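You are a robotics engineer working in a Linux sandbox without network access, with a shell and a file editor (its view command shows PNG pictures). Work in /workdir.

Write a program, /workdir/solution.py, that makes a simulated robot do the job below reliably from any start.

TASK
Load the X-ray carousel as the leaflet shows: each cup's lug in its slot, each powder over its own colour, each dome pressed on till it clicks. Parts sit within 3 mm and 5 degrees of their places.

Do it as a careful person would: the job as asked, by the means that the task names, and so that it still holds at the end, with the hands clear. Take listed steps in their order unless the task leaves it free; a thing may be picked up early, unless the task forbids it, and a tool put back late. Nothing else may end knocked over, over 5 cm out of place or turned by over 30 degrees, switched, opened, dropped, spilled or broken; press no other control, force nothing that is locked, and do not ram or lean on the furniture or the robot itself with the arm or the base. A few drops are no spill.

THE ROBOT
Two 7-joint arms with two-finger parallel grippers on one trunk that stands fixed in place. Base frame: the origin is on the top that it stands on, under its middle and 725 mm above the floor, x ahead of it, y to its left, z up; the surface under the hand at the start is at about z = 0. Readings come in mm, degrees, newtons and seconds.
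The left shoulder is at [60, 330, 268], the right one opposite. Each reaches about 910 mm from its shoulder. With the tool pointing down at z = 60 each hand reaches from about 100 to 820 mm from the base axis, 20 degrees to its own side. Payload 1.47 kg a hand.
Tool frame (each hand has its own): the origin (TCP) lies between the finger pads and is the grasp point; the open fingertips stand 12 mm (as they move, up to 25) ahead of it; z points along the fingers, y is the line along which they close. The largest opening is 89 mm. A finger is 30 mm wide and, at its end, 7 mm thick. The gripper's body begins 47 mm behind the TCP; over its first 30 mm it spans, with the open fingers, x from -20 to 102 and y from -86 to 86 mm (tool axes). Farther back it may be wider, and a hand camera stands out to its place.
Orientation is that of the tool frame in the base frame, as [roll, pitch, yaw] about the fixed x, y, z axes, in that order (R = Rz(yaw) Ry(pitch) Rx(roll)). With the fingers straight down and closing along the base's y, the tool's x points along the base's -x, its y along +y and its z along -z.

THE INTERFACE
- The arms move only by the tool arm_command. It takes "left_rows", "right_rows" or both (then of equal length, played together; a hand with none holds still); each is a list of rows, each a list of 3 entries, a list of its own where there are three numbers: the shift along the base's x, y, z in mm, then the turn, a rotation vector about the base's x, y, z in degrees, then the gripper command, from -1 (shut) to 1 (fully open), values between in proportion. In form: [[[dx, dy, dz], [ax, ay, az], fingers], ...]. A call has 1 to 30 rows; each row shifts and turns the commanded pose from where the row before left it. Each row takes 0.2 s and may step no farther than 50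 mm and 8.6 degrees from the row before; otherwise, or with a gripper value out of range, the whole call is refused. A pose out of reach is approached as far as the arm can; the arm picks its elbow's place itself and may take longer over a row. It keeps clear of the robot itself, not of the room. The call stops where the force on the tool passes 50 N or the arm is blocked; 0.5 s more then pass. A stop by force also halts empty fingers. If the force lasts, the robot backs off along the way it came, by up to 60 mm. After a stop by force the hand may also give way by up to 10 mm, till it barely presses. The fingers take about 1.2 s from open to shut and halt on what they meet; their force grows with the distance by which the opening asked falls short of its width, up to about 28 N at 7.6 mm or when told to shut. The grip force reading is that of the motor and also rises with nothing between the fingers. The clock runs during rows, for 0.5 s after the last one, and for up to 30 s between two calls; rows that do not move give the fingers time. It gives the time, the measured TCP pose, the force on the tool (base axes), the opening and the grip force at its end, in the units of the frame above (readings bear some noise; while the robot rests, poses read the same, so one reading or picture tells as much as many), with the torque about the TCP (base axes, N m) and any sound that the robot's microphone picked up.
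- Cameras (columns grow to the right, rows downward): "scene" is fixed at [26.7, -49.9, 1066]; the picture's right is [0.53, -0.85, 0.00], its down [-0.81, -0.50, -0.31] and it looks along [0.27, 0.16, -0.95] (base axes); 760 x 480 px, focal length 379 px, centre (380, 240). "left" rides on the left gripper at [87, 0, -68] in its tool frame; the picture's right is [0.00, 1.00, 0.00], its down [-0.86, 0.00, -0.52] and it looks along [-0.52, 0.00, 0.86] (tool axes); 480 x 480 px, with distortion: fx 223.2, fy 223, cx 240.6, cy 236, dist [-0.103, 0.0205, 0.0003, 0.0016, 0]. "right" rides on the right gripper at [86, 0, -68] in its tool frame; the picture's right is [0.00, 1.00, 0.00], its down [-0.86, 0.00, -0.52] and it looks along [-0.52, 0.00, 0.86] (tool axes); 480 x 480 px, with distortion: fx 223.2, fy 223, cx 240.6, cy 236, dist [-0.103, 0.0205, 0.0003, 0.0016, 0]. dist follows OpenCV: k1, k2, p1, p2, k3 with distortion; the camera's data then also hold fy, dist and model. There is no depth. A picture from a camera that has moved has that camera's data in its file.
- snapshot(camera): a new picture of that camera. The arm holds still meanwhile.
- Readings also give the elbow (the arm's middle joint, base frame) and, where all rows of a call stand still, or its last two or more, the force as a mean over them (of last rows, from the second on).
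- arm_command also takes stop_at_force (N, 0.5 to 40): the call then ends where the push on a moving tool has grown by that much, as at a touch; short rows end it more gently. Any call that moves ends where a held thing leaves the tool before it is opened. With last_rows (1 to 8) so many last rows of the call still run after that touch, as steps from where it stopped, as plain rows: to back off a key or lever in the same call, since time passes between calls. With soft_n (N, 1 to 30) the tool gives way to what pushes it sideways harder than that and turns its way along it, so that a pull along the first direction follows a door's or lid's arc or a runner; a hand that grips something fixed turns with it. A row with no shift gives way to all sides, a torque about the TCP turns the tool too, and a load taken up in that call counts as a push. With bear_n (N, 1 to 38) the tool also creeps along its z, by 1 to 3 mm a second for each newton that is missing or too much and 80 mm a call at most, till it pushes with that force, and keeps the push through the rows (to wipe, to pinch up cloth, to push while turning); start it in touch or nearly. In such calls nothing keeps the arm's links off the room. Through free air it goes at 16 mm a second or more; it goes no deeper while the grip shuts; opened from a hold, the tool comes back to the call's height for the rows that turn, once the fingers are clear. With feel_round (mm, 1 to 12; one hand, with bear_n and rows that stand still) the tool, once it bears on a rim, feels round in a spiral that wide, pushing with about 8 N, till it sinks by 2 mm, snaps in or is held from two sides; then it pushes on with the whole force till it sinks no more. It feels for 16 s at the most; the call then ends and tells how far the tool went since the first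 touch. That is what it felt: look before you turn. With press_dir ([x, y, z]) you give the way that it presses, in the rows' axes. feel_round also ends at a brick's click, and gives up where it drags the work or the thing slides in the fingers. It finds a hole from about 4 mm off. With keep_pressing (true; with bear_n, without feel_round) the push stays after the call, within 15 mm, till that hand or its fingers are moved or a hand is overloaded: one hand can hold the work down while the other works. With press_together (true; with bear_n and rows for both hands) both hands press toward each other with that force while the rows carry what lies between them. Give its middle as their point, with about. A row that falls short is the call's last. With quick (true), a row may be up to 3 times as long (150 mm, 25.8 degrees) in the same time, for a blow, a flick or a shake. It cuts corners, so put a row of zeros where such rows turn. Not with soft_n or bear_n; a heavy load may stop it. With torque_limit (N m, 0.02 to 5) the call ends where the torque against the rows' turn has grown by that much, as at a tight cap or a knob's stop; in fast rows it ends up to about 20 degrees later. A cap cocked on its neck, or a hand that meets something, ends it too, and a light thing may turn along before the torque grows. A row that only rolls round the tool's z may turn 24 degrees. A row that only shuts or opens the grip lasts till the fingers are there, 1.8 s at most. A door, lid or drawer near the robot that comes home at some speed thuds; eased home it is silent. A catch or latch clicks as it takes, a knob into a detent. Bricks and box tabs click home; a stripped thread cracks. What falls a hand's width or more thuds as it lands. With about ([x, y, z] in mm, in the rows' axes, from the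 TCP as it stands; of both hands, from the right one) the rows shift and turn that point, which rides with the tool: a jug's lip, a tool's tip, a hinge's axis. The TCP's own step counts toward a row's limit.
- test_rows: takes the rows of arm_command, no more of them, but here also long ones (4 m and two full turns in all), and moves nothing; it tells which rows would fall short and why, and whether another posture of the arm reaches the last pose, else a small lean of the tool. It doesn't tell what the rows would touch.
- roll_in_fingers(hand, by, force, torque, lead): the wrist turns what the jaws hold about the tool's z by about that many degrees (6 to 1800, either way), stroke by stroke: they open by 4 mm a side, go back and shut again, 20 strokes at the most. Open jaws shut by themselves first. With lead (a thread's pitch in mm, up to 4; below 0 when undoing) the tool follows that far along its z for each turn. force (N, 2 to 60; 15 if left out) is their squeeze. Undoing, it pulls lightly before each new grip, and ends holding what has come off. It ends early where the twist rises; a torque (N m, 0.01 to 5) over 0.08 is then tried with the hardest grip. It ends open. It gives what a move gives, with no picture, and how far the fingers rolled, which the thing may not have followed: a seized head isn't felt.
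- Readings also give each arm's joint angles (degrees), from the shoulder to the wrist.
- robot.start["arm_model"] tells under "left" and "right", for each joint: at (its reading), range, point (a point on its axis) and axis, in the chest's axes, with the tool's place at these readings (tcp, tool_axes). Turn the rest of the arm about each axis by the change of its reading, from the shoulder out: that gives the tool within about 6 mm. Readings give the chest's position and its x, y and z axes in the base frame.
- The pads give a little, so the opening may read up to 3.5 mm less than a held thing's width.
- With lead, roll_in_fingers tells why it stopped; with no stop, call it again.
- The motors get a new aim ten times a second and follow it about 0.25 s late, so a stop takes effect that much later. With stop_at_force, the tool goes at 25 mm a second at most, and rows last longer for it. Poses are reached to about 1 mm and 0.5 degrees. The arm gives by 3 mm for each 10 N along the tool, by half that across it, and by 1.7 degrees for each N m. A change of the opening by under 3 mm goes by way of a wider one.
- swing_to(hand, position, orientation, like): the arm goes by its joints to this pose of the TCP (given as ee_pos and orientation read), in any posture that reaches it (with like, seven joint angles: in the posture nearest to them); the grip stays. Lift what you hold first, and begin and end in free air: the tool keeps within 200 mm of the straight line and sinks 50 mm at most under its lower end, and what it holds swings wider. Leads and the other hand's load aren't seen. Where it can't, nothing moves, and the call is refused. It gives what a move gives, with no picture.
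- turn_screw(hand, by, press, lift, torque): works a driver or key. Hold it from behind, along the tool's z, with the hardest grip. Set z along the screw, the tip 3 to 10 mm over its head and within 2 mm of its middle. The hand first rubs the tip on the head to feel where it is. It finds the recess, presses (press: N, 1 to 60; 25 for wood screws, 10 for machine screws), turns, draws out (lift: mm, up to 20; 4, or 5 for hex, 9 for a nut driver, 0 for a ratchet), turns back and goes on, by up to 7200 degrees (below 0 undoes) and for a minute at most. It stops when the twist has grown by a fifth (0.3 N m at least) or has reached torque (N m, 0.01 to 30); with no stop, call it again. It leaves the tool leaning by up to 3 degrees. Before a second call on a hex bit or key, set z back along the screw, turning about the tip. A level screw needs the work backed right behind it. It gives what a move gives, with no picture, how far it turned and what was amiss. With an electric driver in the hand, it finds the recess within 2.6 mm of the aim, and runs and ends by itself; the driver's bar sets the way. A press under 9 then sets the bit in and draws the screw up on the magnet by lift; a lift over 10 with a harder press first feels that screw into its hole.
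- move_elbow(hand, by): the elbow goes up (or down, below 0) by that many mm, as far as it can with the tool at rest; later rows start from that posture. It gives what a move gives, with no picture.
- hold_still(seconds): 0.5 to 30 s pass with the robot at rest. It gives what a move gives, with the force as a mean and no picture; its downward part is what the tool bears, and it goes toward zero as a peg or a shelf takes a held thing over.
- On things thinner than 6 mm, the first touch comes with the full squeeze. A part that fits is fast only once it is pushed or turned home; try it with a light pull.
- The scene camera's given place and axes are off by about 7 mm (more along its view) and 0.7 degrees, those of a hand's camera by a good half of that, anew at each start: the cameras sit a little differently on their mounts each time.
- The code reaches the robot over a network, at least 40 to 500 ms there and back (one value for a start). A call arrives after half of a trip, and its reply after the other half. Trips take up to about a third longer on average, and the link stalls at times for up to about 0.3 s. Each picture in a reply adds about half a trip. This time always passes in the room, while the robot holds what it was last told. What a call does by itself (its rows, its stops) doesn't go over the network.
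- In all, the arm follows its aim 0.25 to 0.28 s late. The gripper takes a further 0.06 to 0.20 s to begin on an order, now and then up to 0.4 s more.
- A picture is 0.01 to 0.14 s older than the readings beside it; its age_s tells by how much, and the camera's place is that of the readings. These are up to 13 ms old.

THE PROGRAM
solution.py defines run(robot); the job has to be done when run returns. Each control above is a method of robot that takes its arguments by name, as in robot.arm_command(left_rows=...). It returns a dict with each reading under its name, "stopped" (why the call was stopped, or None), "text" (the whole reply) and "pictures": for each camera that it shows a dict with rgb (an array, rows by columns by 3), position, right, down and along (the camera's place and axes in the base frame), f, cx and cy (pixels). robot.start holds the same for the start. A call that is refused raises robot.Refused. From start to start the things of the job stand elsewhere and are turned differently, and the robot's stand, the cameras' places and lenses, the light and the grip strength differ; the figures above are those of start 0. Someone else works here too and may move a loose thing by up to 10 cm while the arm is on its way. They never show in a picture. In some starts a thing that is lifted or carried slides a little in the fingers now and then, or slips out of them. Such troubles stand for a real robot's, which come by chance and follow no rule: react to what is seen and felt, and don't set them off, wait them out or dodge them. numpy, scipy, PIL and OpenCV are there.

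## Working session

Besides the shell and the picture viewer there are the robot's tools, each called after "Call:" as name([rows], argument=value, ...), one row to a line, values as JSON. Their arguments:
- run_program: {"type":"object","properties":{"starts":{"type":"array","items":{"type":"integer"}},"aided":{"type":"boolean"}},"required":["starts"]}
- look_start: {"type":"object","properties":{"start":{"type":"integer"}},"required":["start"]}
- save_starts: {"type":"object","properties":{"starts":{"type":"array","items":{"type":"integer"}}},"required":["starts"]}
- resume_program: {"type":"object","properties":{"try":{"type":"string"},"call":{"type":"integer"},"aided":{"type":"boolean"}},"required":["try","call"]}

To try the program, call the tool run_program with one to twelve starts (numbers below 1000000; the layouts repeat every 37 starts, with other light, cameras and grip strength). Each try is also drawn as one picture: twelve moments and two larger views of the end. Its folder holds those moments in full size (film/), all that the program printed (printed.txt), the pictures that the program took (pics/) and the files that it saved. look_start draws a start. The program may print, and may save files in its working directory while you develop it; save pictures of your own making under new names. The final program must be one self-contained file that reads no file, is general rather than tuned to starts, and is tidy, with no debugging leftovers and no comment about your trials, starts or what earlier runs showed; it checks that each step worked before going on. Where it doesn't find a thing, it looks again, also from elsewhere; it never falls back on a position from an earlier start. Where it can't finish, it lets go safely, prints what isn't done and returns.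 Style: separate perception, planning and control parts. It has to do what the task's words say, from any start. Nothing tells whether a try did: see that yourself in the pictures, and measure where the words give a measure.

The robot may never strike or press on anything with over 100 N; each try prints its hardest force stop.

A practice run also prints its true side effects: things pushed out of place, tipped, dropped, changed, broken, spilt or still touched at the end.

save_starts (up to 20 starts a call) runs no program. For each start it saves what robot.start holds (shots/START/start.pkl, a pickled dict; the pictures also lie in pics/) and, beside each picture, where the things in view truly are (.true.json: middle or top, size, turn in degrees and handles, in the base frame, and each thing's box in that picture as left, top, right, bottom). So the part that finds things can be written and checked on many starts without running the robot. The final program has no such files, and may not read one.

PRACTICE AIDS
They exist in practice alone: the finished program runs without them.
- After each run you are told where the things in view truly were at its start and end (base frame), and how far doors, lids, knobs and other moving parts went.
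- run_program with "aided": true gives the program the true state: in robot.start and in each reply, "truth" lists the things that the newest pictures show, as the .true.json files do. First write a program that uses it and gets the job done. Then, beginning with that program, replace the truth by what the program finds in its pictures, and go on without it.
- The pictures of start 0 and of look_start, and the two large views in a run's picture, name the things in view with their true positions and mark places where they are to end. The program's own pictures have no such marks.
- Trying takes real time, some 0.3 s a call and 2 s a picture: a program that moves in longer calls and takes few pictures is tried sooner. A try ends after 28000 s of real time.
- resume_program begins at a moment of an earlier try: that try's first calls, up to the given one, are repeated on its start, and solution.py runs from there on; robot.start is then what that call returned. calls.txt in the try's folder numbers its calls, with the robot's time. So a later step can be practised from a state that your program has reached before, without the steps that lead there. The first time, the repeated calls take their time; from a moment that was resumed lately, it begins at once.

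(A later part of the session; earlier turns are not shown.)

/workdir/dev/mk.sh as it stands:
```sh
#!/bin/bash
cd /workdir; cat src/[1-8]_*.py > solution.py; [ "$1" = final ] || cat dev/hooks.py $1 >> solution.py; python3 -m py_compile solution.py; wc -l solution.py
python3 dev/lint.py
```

```bash
cd /workdir && cat src/1_geometry.py src/7_control.py
```

```text
"""Load the X-ray carousel in the leaflet's order: four cups, four powders, four domes.

The file has five parts: geometry (sizes and frames), perception (pictures to poses),
planning (poses to grasps and paths), control (paths to robot calls) and the job.
Lengths are in mm, angles in degrees and forces in newtons.
"""
from collections import Counter
from contextlib import contextmanager, suppress
from copy import copy
from dataclasses import dataclass, field
from functools import partial
from typing import NamedTuple

import cv2
import numpy as np
from scipy.ndimage import gaussian_filter1d, maximum_filter
from scipy.sparse.csgraph import dijkstra
from scipy.spatial.transform import Rotation

# ======================================================================================
# Geometry
# ======================================================================================


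class Shape(NamedTuple):
    """One kind of part. Its frame lies in the middle of its foot; a cup's lug is on +x."""
    name: str
    radius: float
    height: float
    wall: float     # height of the straight wall by which it is gripped
    seat: float     # height of its foot over the bench when it is in place
    depth: float    # how far it slides into or over its mate
    free: float     # height over its foot that the fingertips must leave free


CUP = Shape("cup", radius=22, height=22, wall=16, seat=12, depth=6, free=7.8)
POWDER = Shape("powder", radius=15, height=14, wall=13, seat=29, depth=5, free=6.6)
DOME = Shape("dome", radius=22, height=25, wall=10, seat=28, depth=6, free=2.2)
STACK = (CUP, POWDER, DOME)
CLUTTER_TOP = 26.0      # no part on the bench stands higher
CLICK_TRAVEL = 1.0      # a dome sits this much higher on its cup before it clicks

LUG_END, LUG_HALF_WIDTH, LUG_TOP = 30.0, 3.0, 6.0
PLATE_RADIUS, PLATE_TOP, KNOB_RADIUS, KNOB_TOP = 88.0, 12.0, 11.0, 38.0
RING_CIRCLE, RING_INNER, RING_OUTER, RING_TOP = 53.0, 23.0, 29.0, 18.0
STATIONS = {"red": 0.0, "blue": 90.0, "yellow": 180.0, "green": 270.0}
LEAFLET_HALF_WIDTH, LEAFLET_LENGTH, LEAFLET_SLOPE = 210.0, 298.0, 62.0

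HANDS = ("left", "right")
OTHER = {"left": "right", "right": "left"}
SHOULDER = {"left": np.array([60.0, 330.0, 268.0]), "right": np.array([60.0, -330.0, 268.0])}
UPPER_ARM, FOREARM, ELBOW_RADIUS, WRIST_OFFSET, WRIST_BACK = 297.0, 352.0, 95.0, 76.0, 247.0
MAST = np.array([[0.0, 0.0, 115.0], [-200.0, 0.0, 850.0]])
MAST_PLATE = np.array([[-108.0, -30.0, 95.0], [82.0, 30.0, 120.0]])
MAST_FOOT_RADIUS, MAST_FOOT_TOP, FLANGE_RADIUS, FLANGE_TOP = 47.0, 95.0, 64.0, 12.0
FULL_GAP, FINGER_HALF_WIDTH = 89.0, 15.0
UP = np.array([0.0, 0.0, 1.0])
BENCH_CELLS = np.array([[x, y, 0.0] for x in range(-200, 926, 25) for y in range(-900, 901, 25)])


class Setback(Exception):
    """A step did not work; the job takes stock and tries again."""


def wrap(angle):
    return (angle + 180.0) % 360.0 - 180.0


def length(vectors):
    return np.linalg.norm(vectors, axis=-1)


def unit(vectors):
    return vectors / np.maximum(length(vectors), 1e-9)[..., None]


def heading(vectors):
    return np.degrees(np.arctan2(vectors[..., 1], vectors[..., 0]))


def direction(angles):
    radians = np.radians(angles)
    return np.stack([np.cos(radians), np.sin(radians), np.zeros_like(radians)], -1)


def frame(position=(0, 0, 0), turn=(0, 0, 0)):
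    """Poses (4 x 4) from positions and rotation vectors; both may be arrays."""
    position, turn = np.broadcast_arrays(np.asarray(position, float), np.asarray(turn, float))
    pose = np.tile(np.eye(4), position.shape[:-1] + (1, 1))
    matrices = Rotation.from_rotvec(np.radians(turn.reshape(-1, 3))).as_matrix()
    pose[..., :3, :3] = matrices.reshape(turn.shape[:-1] + (3, 3))
    pose[..., :3, 3] = position
    return pose


def upright(position=(0, 0, 0), yaw=0.0):
    return frame(position, np.multiply.outer(yaw, UP))


def origin(pose):
    return pose[..., :3, 3]


def yaw_of(pose):
    return heading(pose[..., :3, 0])


def tilt_of(pose):
    return np.degrees(np.arccos(np.clip(pose[..., 2, 2], -1, 1)))


def turn_between(start, end):
    return Rotation.from_matrix(end[:3, :3] @ start[:3, :3].T).as_rotvec(degrees=True)


def between(start, end, shares):
    """Poses at these shares of the straight way from one pose to another."""
    shift, turn = origin(end) - origin(start), turn_between(start, end)
    shares = np.asarray(shares)[..., None]
    return frame(origin(start) + shares * shift, shares * turn) @ frame(-origin(start)) @ start


def raised(pose, height):
    return frame(height * UP) @ pose


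def apply(pose, points):
    """Points (n x 3) carried by one pose or by an array of poses."""
    return points @ np.swapaxes(pose[..., :3, :3], -1, -2) + pose[..., None, :3, 3]


def circle(radius, z, step=15.0):
    return radius * direction(np.arange(0.0, 360.0, step)) + z * UP


def cylinder(radius, foot, top):
    return np.vstack([circle(radius, foot), circle(radius, top)])


def lattice(*axes):
    return np.stack(np.meshgrid(*axes, indexing="ij"), -1).reshape(-1, len(axes)).astype(float)


def leaflet_point(across, up):
    """Points of the printed sheet. The leaflet's frame is mid foot edge, with y to the back."""
    slope = np.radians(LEAFLET_SLOPE)
    return np.stack(np.broadcast_arrays(across, up * np.cos(slope), up * np.sin(slope)), -1)


def station_frame(colour, z=0.0):
    """A station in the carousel's frame; its x runs out through the slot."""
    return upright(yaw=STATIONS[colour]) @ frame([RING_CIRCLE, 0, z])


def fingertip(gap):
    """How far the fingertips stand ahead of the TCP at this opening."""
    return np.interp(gap, [0, 30, 44, 60, 75, FULL_GAP], [24.8, 24.7, 23.5, 21.1, 17.3, 12.3])


class Posture(NamedTuple):
    """One arm as it was last read."""
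    tool: np.ndarray
    elbow: np.ndarray
    joints: np.ndarray
    gap: float


@dataclass(eq=False)
class Part:
    """A loose part as it was last seen."""
    shape: Shape
    pose: np.ndarray
    colour: str = ""
    lug_seen: bool = False
    score: float = 0.0
    error: float = 0.0      # how far off its place may be
    examined: bool = False
    relays: int = 0         # how often it has been set down on the way
    failures: Counter = field(default_factory=Counter)      # of each hand to pick it up

    def __str__(self):
        return f"{self.colour} {self.shape.name}".strip()

    @property
    def standing(self):
        """Whether it stands on the bench, rather than lies on something."""
        return origin(self.pose)[2] < 0.5

    @property
    def tipped(self):
        """Whether it stands on its edge or on its head."""
        return tilt_of(self.pose) > 60


@dataclass
class World:
    """All that is known about the bench."""
    leaflet: np.ndarray = None
    leaflet_error: float = 14.0
    carousel: np.ndarray = None
    parts: list = field(default_factory=list)
    places: list = field(default_factory=list)      # where parts have stood: open bench for certain
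    blanks: list = field(default_factory=list)      # where a part was expected, but a close look showed none
    mishaps: list = field(default_factory=list)     # hands and tool poses with which a step has failed
    traces: dict = field(default_factory=dict)      # where each colour was last seen on the bench
    loaded: dict = field(default_factory=lambda: dict.fromkeys(STATIONS, 0))
    doubt: np.ndarray = field(default_factory=lambda: np.ones(len(BENCH_CELLS)))    # may a part hide here

    def seat(self, colour, shape):
        return self.carousel @ station_frame(colour, shape.seat)

    def stack_top(self, colour):
        return max([RING_TOP] + [shape.seat + shape.height for shape in STACK[:self.loaded[colour]]])

    def stations_for(self, shape, colour=""):
        """The stations that take such a part next."""
        return [station for station, count in self.loaded.items()
                if count == STACK.index(shape) and colour in ("", station)]

    def station_capped_by(self, part):
        """The station, if any, on whose cup a loose dome sits squarely."""
        return next((station for station in self.stations_for(DOME) if part.shape is DOME and tilt_of(part.pose) < 11
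                     and length(origin(part.pose) - origin(self.seat(station, DOME))) < 3), None)

    def regain(self, part, pose):
        """Enter a lost part that has been found at this pose."""
        part.pose, part.lug_seen, part.score, part.error = pose, False, 0.5, 2.0
        if station := self.station_capped_by(part):
            part.pose = raised(self.seat(station, DOME), CLICK_TRAVEL)
        self.parts.append(part)

    def strike(self, part):
        """Forget a part that is not where it was seen."""
        self.parts.remove(part)
        self.blanks.append(origin(part.pose))
        self.suspect(origin(part.pose))

    def refutations(self, part):
        """How often a close look has shown nothing just where this part seems, from afar, to stand."""
        return sum(length(origin(part.pose) - place) < 10 < part.error for place in self.blanks)

    def suspect(self, point):
        """Note that a part probably lies near this point."""
        self.doubt += 20 * np.exp(-(length((BENCH_CELLS - point)[:, :2]) / 90) ** 2)


# ======================================================================================
# Control
# ======================================================================================

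PRESS_FORCES = (8, 16, 26)
SEATED = 1.5            # a part that stops within this height of its seat is home


class Arms:
    """The arms' last readings, and the moves that they make."""

    def __init__(self, robot):
        self.robot, self.reading = robot, robot.start
        self.aims = {hand: self[hand].tool for hand in HANDS}       # the poses from which rows count
        self.openings = dict.fromkeys(HANDS, FULL_GAP)
        self.clicked = False

    def __getitem__(self, hand):
        position, angles, elbow, joints, gap = (np.array(self.reading[f"{hand}_{name}"], float) for name in (
            "ee_pos", "orientation", "elbow", "joint angles", "finger_gap"))
        turn = Rotation.from_euler("xyz", angles, degrees=True).as_rotvec(degrees=True)
        return Posture(frame(position, turn), elbow, joints, float(gap))

    def take_reading(self, hand, reading, aim=None):
        """Keep a reply. The joints have some play, so an aim that was about reached is trusted over it."""
        self.reading = reading
        self.clicked |= any(sound in str(reading.get("heard")) for sound in ("snap", "click"))
        tool = self[hand].tool
        reached = aim is not None and not reading["stopped"] and length(origin(tool) - origin(aim)) < 4
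        self.aims[hand] = between(aim, tool, 0.25) if reached else tool

    def rows(self, hand, poses):
        fingers = 2 * self.openings[hand] / FULL_GAP - 1
        return [[(origin(end) - origin(start)).tolist(), turn_between(start, end).tolist(), fingers]
                for start, end in zip([self.aims[hand], *poses], poses)]

    def can_follow(self, hand, poses):
        some = poses[::-(len(poses) // 30 + 1)][::-1]
        try:
            return "fall short" not in self.robot.test_rows(**{f"{hand}_rows": self.rows(hand, some)})["text"]
        except self.robot.Refused:
            return False

    def play(self, hand, poses, **manner):
        """Go through the poses; gives the reason if the arm stops short, else None."""
        for first in range(0, len(poses), 30):
            some = poses[first:first + 30]
            reply = self.robot.arm_command(**{f"{hand}_rows": self.rows(hand, some)}, **manner)
            self.take_reading(hand, reply, None if "bear_n" in manner else some[-1])
            if reply["stopped"]:
                return reply["stopped"].split(";")[0]
        return None

    def follow(self, hand, poses, **manner):
        """Go through the poses, and make sure of having arrived."""
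        def miss():
            return length(origin(self[hand].tool) - origin(goal))

        goal = poses[-1]
        stopped = self.play(hand, [*line(self.aims[hand], poses[0], 40), *poses[1:], goal, goal], **manner)
        if not stopped and 4 < miss() < 15:
            stopped = self.play(hand, [*line(self.aims[hand], goal, 5), goal], **manner)
        if stopped or miss() > 4:
            raise Setback(stopped or f"the {hand} hand fell short")

    def go_straight(self, hand, goal, step, **manner):
        self.follow(hand, line(self.aims[hand], goal, step), **manner)

    def set_opening(self, hand, opening):
        if opening != self.openings[hand]:
            self.openings[hand] = opening
            self.play(hand, [self.aims[hand]] * 2)

    def holds_something(self, hand):
        return self.openings[hand] == 0 and self[hand].gap > 3

    def holds(self, hand, shape):
        return self.openings[hand] == 0 and abs(self[hand].gap - 2 * shape.radius) < 3

    def height_over(self, hand, goal):
        return (origin(self[hand].tool) - origin(goal))[2]

    def touch_down(self, hand, goal, slow):
        """Lower the held part until it bears, slowly from this far over the goal on."""
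        entry = raised(goal, slow)
        self.play(hand, [*line(self.aims[hand], entry, 5), *line(entry, raised(goal, -3), 1.3)], stop_at_force=3)

    def bear_down(self, hand, force, rows, **manner):
        self.play(hand, [self.aims[hand]] * rows, bear_n=force, press_dir=[0, 0, -1], **manner)

    def wiggle(self, hand, pivot):
        """Turn the held part to and fro while bearing lightly on it, so that it finds its way in."""
        angles = np.r_[3.5 * np.sin(np.linspace(0, 2 * np.pi, 21)), np.zeros(5)]
        self.play(hand, upright(pivot, angles) @ frame(-pivot) @ self.aims[hand], bear_n=2, press_dir=[0, 0, -1])

    def press_home(self, hand, grip):
        """Press ever harder on the held dome, but not with the fingertips on its cup; tells whether it has clicked."""
        for force in PRESS_FORCES:
            too_deep = origin(self[hand].tool @ grip)[2] < DOME.seat - SEATED
            if self.holds_something(hand) and not self.clicked and not too_deep:
                self.bear_down(hand, force, 5)
        return self.clicked

    def raise_elbow(self, hand):
        """Bring back an elbow that has strayed to the side; the tool stays where it is."""
        posture = self[hand]
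        wrist = origin(backed_off(posture.tool, WRIST_BACK)) - SHOULDER[hand]
        if abs(direction(heading(wrist) + 90) @ (posture.elbow - SHOULDER[hand])) > 50:
            with suppress(self.robot.Refused):
                self.take_reading(hand, self.robot.move_elbow(hand=hand, by=300), self.aims[hand])

    def twisted(self, hand):
        """Whether the upper arm or the forearm has rolled over."""
        return abs(self[hand].joints[2]) > 95 or abs(self[hand].joints[4]) > 110

    def untwist(self, hand):
        """Bring the arm back to its plain posture, if it can get there. The tool has to be in open air."""
        side = np.sign(SHOULDER[hand][1])
        _, azimuth, _, swivel, _ = to_polar(hand, self[hand].tool)
        plain = [float(angle) for angle in (-side * azimuth, -15, 0, 130, 0, 60, side * swivel)]
        with suppress(self.robot.Refused):
            self.take_reading(hand, self.robot.swing_to(hand=hand, position=self.reading[f"{hand}_ee_pos"],
                                                        orientation=self.reading[f"{hand}_orientation"], like=plain))
```

```bash
cd /workdir && cat src/8_job.py
```

```text
# ======================================================================================
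# The job
# ======================================================================================

MAX_ROUNDS = 30         # of picking up, for each kind of part
MAX_SEARCHES = 20       # looks in a row that bring no part to light


class Job:
    """Loads the carousel part by part, checking each step and taking stock after a setback."""

    def __init__(self, robot):
        self.robot, self.world, self.arms = robot, World(), Arms(robot)
        self.cameras = Cameras(robot, self.arms, self.world)
        self.rng = np.random.default_rng(0)
        self.hand = None                    # the hand at work; the other is parked
        self.parked = set()
        self.held, self.grip = None, None   # the part in that hand, and its pose in the tool's frame
        self.lost = None                    # a part that has to be looked for where it last was

    # ---- Getting about ----

    def travel(self, goals, then=lambda goal: goal):
        """Take the hand to the first goal that has a free way and from which the arm can go on to then(goal)."""
        hand, arms = self.hand, self.arms
        load = (self.held.shape, self.grip) if self.held else ()
        space = Space(self.world, arms, hand, hand_spheres(arms[hand].gap, *load))
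        for index in spread_out(len(goals), self.rng):
            path = plan_path(space, arms[hand], goals[index], self.rng, laden=bool(load))
            if path is not None and arms.can_follow(hand, [*path, then(goals[index])]):
                self.parked.discard(hand)
                near_wall = space.elbow_room(path).min() < 80       # where the elbow must not stray far
                for stretch in np.array_split(path, 1 + near_wall * len(path) // 8):
                    arms.follow(hand, stretch)
                    arms.raise_elbow(hand)
                return index
        raise Setback(f"the {hand} hand has no free way")

    def lift(self):
        """Draw the hand back along its axis until it, and what it holds, is over all that stands around."""
        hand, tool = self.hand, self.arms.aims[self.hand]
        wanted = carry_height(self.held.shape) - origin(tool @ self.grip)[2] if self.held else 105 - origin(tool)[2]
        if wanted > 2:
            self.arms.go_straight(hand, from_polar(hand, to_polar(hand, backed_off(tool, wanted / -tool[2, 2]))), 20)

    def park(self):
        if self.hand not in self.parked:
            self.travel(plan_parking(self.world, self.arms, self.hand))
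            if self.arms.twisted(self.hand) and not self.held:
                self.arms.untwist(self.hand)
            self.parked.add(self.hand)

    def take_turn(self, hand):
        """Give the bench to this hand."""
        self.hand = OTHER[hand]
        self.park()
        self.hand = hand
        if self.arms.twisted(hand):
            self.park()

    # ---- Looking ----

    def look(self, camera=None):
        self.cameras.note(self.cameras.view(camera or self.hand))

    def survey(self):
        """Find the leaflet, which tells how the bench lies, and then all else that shows."""
        pictures = self.robot.start["pictures"]
        for _ in range(4):
            views = [self.cameras.view(camera, pictures.get(camera)) for camera in (*HANDS, "scene")]
            self.world.leaflet, pictures = find_leaflet(views), {}
            if self.world.leaflet is not None:
                for view in views:
                    hide_leaflet(view, self.world.leaflet)
                    self.cameras.note(view)
                return
            for hand in HANDS:
                self.arms.go_straight(hand, plan_glance(hand, self.arms.aims[hand]), 20)
        raise Setback("the leaflet is not to be seen")

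    def search(self):
        """Look once more, from where most of the doubtful bench shows."""
        views = {hand: self.cameras.blank_view(hand) for hand in HANDS}
        options = plan_search(self.world, self.arms, views, self.hand, self.rng)
        if options:
            self.take_turn(options[0][0])
            self.travel([tool for hand, tool in options if hand == self.hand])
            self.look()
        self.look("scene")

    def inspect(self, place):
        """Three views from different sides of the point that place() gives."""
        hand, arms = self.hand, self.arms
        arms.set_opening(hand, FULL_GAP)
        first_side = np.copysign(1, to_polar(hand, arms[hand].tool)[3])
        views = []
        for side, height in zip(first_side * np.array([1, 0, -1]), (130, 90, 110)):
            self.travel(plan_inspection(self.world, arms, hand, self.cameras.blank_view(hand), place(), side, height))
            views.append(self.cameras.view(hand))
            self.cameras.note(views[-1])
        return views

    def calibrate(self):
        """Find how the hand's camera sits, from three views of the carousel."""
        if self.hand not in self.cameras.calibrated:
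            if not self.cameras.calibrate(self.hand, self.inspect(lambda: origin(self.world.carousel))):
                self.look("scene")
                raise Setback("the views of the carousel do not agree")

    def examine(self, part):
        """Look closely at a part that seems out of reach, and at the leaflet, which may be what is in the way."""
        part.examined = True
        self.take_turn(handiest(origin(part.pose)))
        self.calibrate()
        self.cameras.note_leaflet(self.inspect(lambda: origin(part.pose)))

    def follow_trace(self, part):
        """See how a fallen powder stands where its colour last showed on the bench; tells whether it is there."""
        world = self.world
        views = [without_carousel(view, world) for view in self.inspect(lambda: world.traces[part.colour])]
        pose, found = find_fallen(views, part.colour, world.traces.pop(part.colour), 26)
        if found:
            world.parts = [other for other in world.parts if length(origin(other.pose) - origin(pose)) > 30]
            world.regain(part, pose)
        return found

    def seek_lost(self, needed=0.4):
        """Look closely for a lost part that may have tipped over, or lie on the carousel or on another part."""
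        part, world = self.lost, self.world
        self.calibrate()
        if not (part.colour in world.traces and self.follow_trace(part)):
            centre = origin(world.carousel)
            if length((origin(part.pose) - centre)[:2]) > 220:
                centre = origin(part.pose) * [1, 1, 0]
            pose, score = find_lying(self.inspect(lambda: centre), world, part, centre, 115)
            if score > (0.25 if part.shape is DOME else needed):    # glass shows faint edges
                world.regain(part, pose)
        self.lost = None

    # ---- Picking up ----

    def wanted(self, shape):
        return [part for part in self.world.parts
                if part.shape is shape and self.world.stations_for(shape, part.colour)]

    def hover(self, part, anew):
        """Go to stand over the part, ready for the best grasp that the hand can reach; gives that grasp.

        Anew, grasps come first that show the part from another side.
        """
        grasps = plan_grasps(self.world, self.arms, [self.hand], part.shape, [part])
        yaw = yaw_of(self.arms[self.hand].tool)
        grasps.sort(key=lambda grasp: anew and abs(wrap(yaw_of(grasp.tool) - yaw)) < 50)
        return grasps[self.travel([backed_off(grasp.tool, HOVER) for grasp in grasps],
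                                  lambda goal: backed_off(goal, -HOVER))]

    def reach_for(self, hand, part):
        """Bring the hand over the part and look closely; gives the grasp to take."""
        self.take_turn(hand)
        self.calibrate()
        self.arms.openings[hand] = opening_for(part.shape)
        measured, misses = not part.standing, 0
        for count in range(6):
            if part not in self.world.parts:
                raise Setback(f"a {part} is not where it was seen")
            grasp = self.hover(part, anew=count > 0 and not measured)
            if measured:
                return grasp
            before = part.pose
            self.look()
            lug_wanted = part.shape is CUP and grasp.station and not part.lug_seen and count < 3
            measured = part.pose is not before and part.error < 2 and not lug_wanted
            misses += part.pose is before
            if misses == 3 and part in self.world.parts:
                self.world.strike(part)
        raise Setback(f"a {part} cannot be measured")

    def pick(self, grasp):
        """Grip the part, and measure how it sits in the fingers."""
        hand, part, arms = self.hand, grasp.part, self.arms
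        arms.go_straight(hand, backed_off(grasp.tool, 30), 25)
        arms.go_straight(hand, grasp.tool, 5, stop_at_force=6)
        arms.set_opening(hand, 0)
        if not (arms.holds(hand, part.shape) if part.standing else 10 < arms[hand].gap < 2 * part.shape.radius + 4):
            raise Setback(f"the {hand} hand did not get hold of the {part}")
        tool = arms[hand].tool
        grip = grasp.footing if part.tipped else np.linalg.inv(tool) @ part.pose
        grip[1, 3] = 0
        if part.standing:
            arms.clicked = False
            view = self.cameras.view(hand)
            pose = measure_held(view, part, tool @ grip, unit(tool[:3, 0] * [1, 1, 0]), (-12, 12))
            if pose is None:
                raise Setback(f"what the {hand} hand holds does not look like a {part}")
            grip = np.linalg.inv(tool) @ pose
            part.lug_seen = part.shape is CUP and lug_score(view, pose) > LUG_SCORE
        self.world.parts.remove(part)
        self.world.traces.pop(part.colour, None)
        self.held, self.grip = part, grip

    # ---- Carrying and setting down ----

    def carry(self, plan):
        """Carry the part over the best of the planned places; gives that one."""
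        self.lift()
        tools = plan()
        if not tools:
            raise Setback(f"there is no room to put the {self.held} down")
        height = carry_height(self.held.shape) - origin(tools[0] @ self.grip)[2]
        return tools[self.travel([raised(tool, height) for tool in tools], lambda goal: raised(goal, -height))]

    def check_grip(self, view):
        """Take note if the held part has slid, and mask it in the view; tells whether it still sits well."""
        tool, part = self.arms[self.hand].tool, self.held
        pose = measure_held(view, part, tool @ self.grip, UP, (-9, 9))
        if pose is None:
            hide_part(view, part.shape, tool @ self.grip, 8)
            return False
        rise = (origin(pose) - origin(tool @ self.grip))[2]
        self.grip = np.linalg.inv(tool) @ (pose if abs(rise) > SEATED else raised(pose, -rise))
        hide_part(view, part.shape, tool @ self.grip, 2)
        return rise < SEATED and self.arms.holds(self.hand, part.shape)

    def let_go(self):
        self.arms.set_opening(self.hand, opening_for(self.held.shape) - 4)
        self.held = None
        self.lift()

    def rest(self):
        """Stand the held part on open bench."""
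        def plan():
            return plan_resting(self.world, self.arms, self.hand, part, self.grip)

        part = self.held
        self.carry(plan)
        view = self.cameras.view(self.hand)
        self.check_grip(view)
        self.cameras.note(view)
        self.arms.touch_down(self.hand, raised(self.carry(plan), -2), slow=12)
        pose = self.arms[self.hand].tool @ self.grip
        part.pose, part.error = upright(origin(pose) * [1, 1, 0], yaw_of(pose)), 5.0
        part.relays += 1
        self.world.parts.append(part)
        self.let_go()

    def sight_carousel(self):
        """Measure the held part and the carousel in one picture; tells whether enough of the carousel shows."""
        view = self.cameras.view(self.hand)
        if not self.check_grip(view):
            raise Setback(f"the {self.held} no longer sits well in the fingers")
        return self.cameras.note_carousel(view)

    def seat(self, station):
        """Put the held part in its place at a station, and press it on if it is a dome."""
        def plan():
            return plan_seating(world, self.arms, self.hand, station, part.shape, self.grip)

        part, world = self.held, self.world
        for attempt in range(3):
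            self.carry(plan)
            expected = world.seat(station, part.shape)
            if not self.sight_carousel():
                self.cameras.note_carousel(self.cameras.view("scene"))
                self.travel(plan_overview(world, self.arms, self.hand, self.cameras.mounts[self.hand]))
                if not self.sight_carousel():
                    raise Setback("the carousel is not where it was")
                self.carry(plan)
            elif length(origin(world.seat(station, part.shape)) - origin(expected)) > 8:
                continue
            if self.insert(station, attempt):
                self.leave(station)
                return
        self.cameras.calibrated.discard(self.hand)
        self.lost = Part(part.shape, world.seat(station, part.shape), part.colour)
        raise Setback(f"the {part} does not go into its place")

    def insert(self, station, attempt):
        """Lower the part into its place, a little to one side or the other if it meets the rim."""
        def on_rim():
            return SEATED <= arms.height_over(hand, goal) <= entry and arms.holds(hand, shape) and not arms.clicked

        hand, shape, arms = self.hand, self.held.shape, self.arms
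        seat = self.world.seat(station, shape)
        if shape is not CUP:
            seat = upright(origin(seat), yaw_of(arms[hand].tool @ self.grip))
        goal, entry = seat @ np.linalg.inv(self.grip), shape.depth + 3
        for count, aim in enumerate(plan_feeling(goal, attempt)):
            if count:
                arms.go_straight(hand, raised(aim, entry), 10)
            arms.touch_down(hand, aim, slow=entry)
            if shape is CUP and on_rim():
                arms.wiggle(hand, origin(seat))
            if not on_rim():
                break
        else:
            if attempt == 2:
                arms.bear_down(hand, 8, 3, feel_round=3)
        if not arms.holds(hand, shape):
            raise Setback(f"the {self.held} slipped")
        height = arms.height_over(hand, goal)
        if shape is DOME and height < 3.6 and not arms.press_home(hand, self.grip):
            arms.set_opening(hand, opening_for(DOME) - 4)       # lifting it now might take the cup along
            raise Setback("the dome does not click")
        return arms.clicked if shape is DOME else -SEATED - 1 < height < SEATED

    def leave(self, station):
        """Let go of a part that is home, and see that it stays so."""
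        part, world = self.held, self.world
        self.let_go()
        view = self.cameras.view(self.hand)
        world.loaded[station] += 1
        self.cameras.note(view)
        part.pose = world.seat(station, part.shape)
        if not (self.arms.clicked or shows_part(view, part)):
            world.loaded[station] -= 1
            self.lost = part
            raise Setback(f"the {part} did not stay in its place")

    # ---- The whole ----

    def recover(self):
        """After a setback: set down what is held, or look for it if it fell, and get the hand clear."""
        hand, arms, world = self.hand, self.arms, self.world
        if self.held and arms.holds_something(hand) and not arms.clicked:
            self.rest()
        elif self.held:
            self.held.pose = arms[hand].tool @ self.grip
            self.held, self.lost = None, self.held
            world.suspect(origin(self.lost.pose))
        for part in [part for part in world.parts if not part.standing]:
            world.parts.remove(part)
            self.lost = part
        if arms.openings[hand] == 0:
            arms.set_opening(hand, max(arms[hand].gap + 10, opening_for(POWDER)))
        self.lift()
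        arms.set_opening(hand, FULL_GAP)
        known = list(world.parts)
        self.look()
        if any(part not in known and str(part) == str(self.lost) and part.score > 0.6 and not part.colour
               for part in world.parts):
            self.lost = None
        if self.lost:
            self.take_turn(hand)
            self.seek_lost()

    def choose(self, shape):
        """The best grasp of a part of this kind, after as many looks as it takes; None if there is none.

        The more often a part has been sought in vain, the more looks for a better one come before the next attempt.
        """
        world = self.world
        for count in range(MAX_SEARCHES):
            hands = sorted(HANDS, key=lambda hand: hand != self.hand)
            wanted = self.wanted(shape) if world.carousel is not None else []
            grasps = wanted and plan_grasps(world, self.arms, hands, shape, wanted)
            if grasps and count + 1 >= grasps[0].part.failures.total() + 6 * world.refutations(grasps[0].part):
                return grasps[0]
            unexamined = [part for part in wanted if not (part.examined or world.refutations(part))]
            colours = world.stations_for(shape) if shape is POWDER else [""]
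            traced = [colour for colour in colours if colour in world.traces]
            if count % 2 and unexamined:
                self.examine(max(unexamined, key=lambda part: part.score))
            elif count % 6 in ((0, 2, 4) if traced else (4,)) and world.carousel is not None:
                self.lost = Part(shape, world.carousel, str(self.rng.choice(traced or colours)))
                self.take_turn(handiest(world.traces.get(self.lost.colour, origin(world.carousel))))
                self.seek_lost(needed=0.3)
            else:
                self.search()
        return None

    @contextmanager
    def working_at(self, tool):
        """Remember a pose at which a step fails, so that it is done another way if that happens again."""
        try:
            yield
        except Setback:
            self.world.mishaps.append((self.hand, tool))
            raise

    def load(self, hand, part):
        """Take a part to its place, or nearer to it."""
        part.failures[hand] += 1
        grasp = self.reach_for(hand, part)
        with self.working_at(grasp.tool):
            self.pick(grasp)
        part.failures.clear()
        if station := self.world.station_capped_by(part):
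            self.arms.press_home(self.hand, self.grip)
            self.leave(station)
        elif grasp.station and (part.lug_seen or grasp.blind or part.shape is not CUP):
            with self.working_at(grasp.seating):
                self.seat(grasp.station)
        else:
            self.rest()
            if grasp.footing is not None:
                self.world.traces[part.colour] = origin(part.pose)
                self.follow_trace(part)

    def load_all(self, shape):
        troubled = False
        for _ in range(MAX_ROUNDS):
            try:
                if troubled:
                    self.recover()
                    troubled = False
                grasp = self.world.stations_for(shape) and self.choose(shape)
                if not grasp:
                    return
                self.load(grasp.hand, grasp.part)
            except (Setback, self.robot.Refused) as setback:
                print(f"Setback: {setback}.")
                troubled = True

    def stand_down(self):
        """Set down what is still held, right where it is if need be, and get the hand clear."""
        if self.held and self.arms.holds_something(self.hand):
            with suppress(Setback, self.robot.Refused):
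                self.rest()
        with suppress(Setback, self.robot.Refused):
            if self.held:
                tool = self.arms.aims[self.hand]
                self.arms.touch_down(self.hand, raised(tool, -origin(tool @ self.grip)[2]), slow=12)
                self.let_go()
            if self.hand:
                self.park()


def spread_out(count, rng):
    """Some of the indices below count: the first ones, and then ever fewer, by chance."""
    return np.flatnonzero(rng.random(count) * np.arange(1, count + 1) < 4)[:18]


def run(robot):
    job = Job(robot)
    try:
        job.survey()
        for shape in STACK:
            job.load_all(shape)
            if job.world.stations_for(shape):
                raise Setback(f"not every {shape.name} could be put in its place")
    except (Setback, robot.Refused) as setback:
        print(f"Stopping: {setback}.")
    finally:
        job.stand_down()
        undone = [f"the {shape.name} at {station}"
                  for station, count in job.world.loaded.items() for shape in STACK[count:]]
        print(f"Not done: {', '.join(undone)}." if undone else "The carousel is loaded.")
```

```bash
cd /workdir && dev/mk.sh final && grep -nE "truth|open\(|pickle|imwrite|\.save|import os|import sys|hook|debug|TODO" solution.py; cp solution.py dev/final_v8.py; md5sum solution.py; grep -n "print(" solution.py
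```

```text
2213 solution.py
long lines: []
e64c0b4bdd6a5334636857aeba72f4c8  solution.py
2177:                print(f"Setback: {setback}.")
2208:        print(f"Stopping: {setback}.")
2213:        print(f"Not done: {', '.join(undone)}." if undone else "The carousel is loaded.")
```

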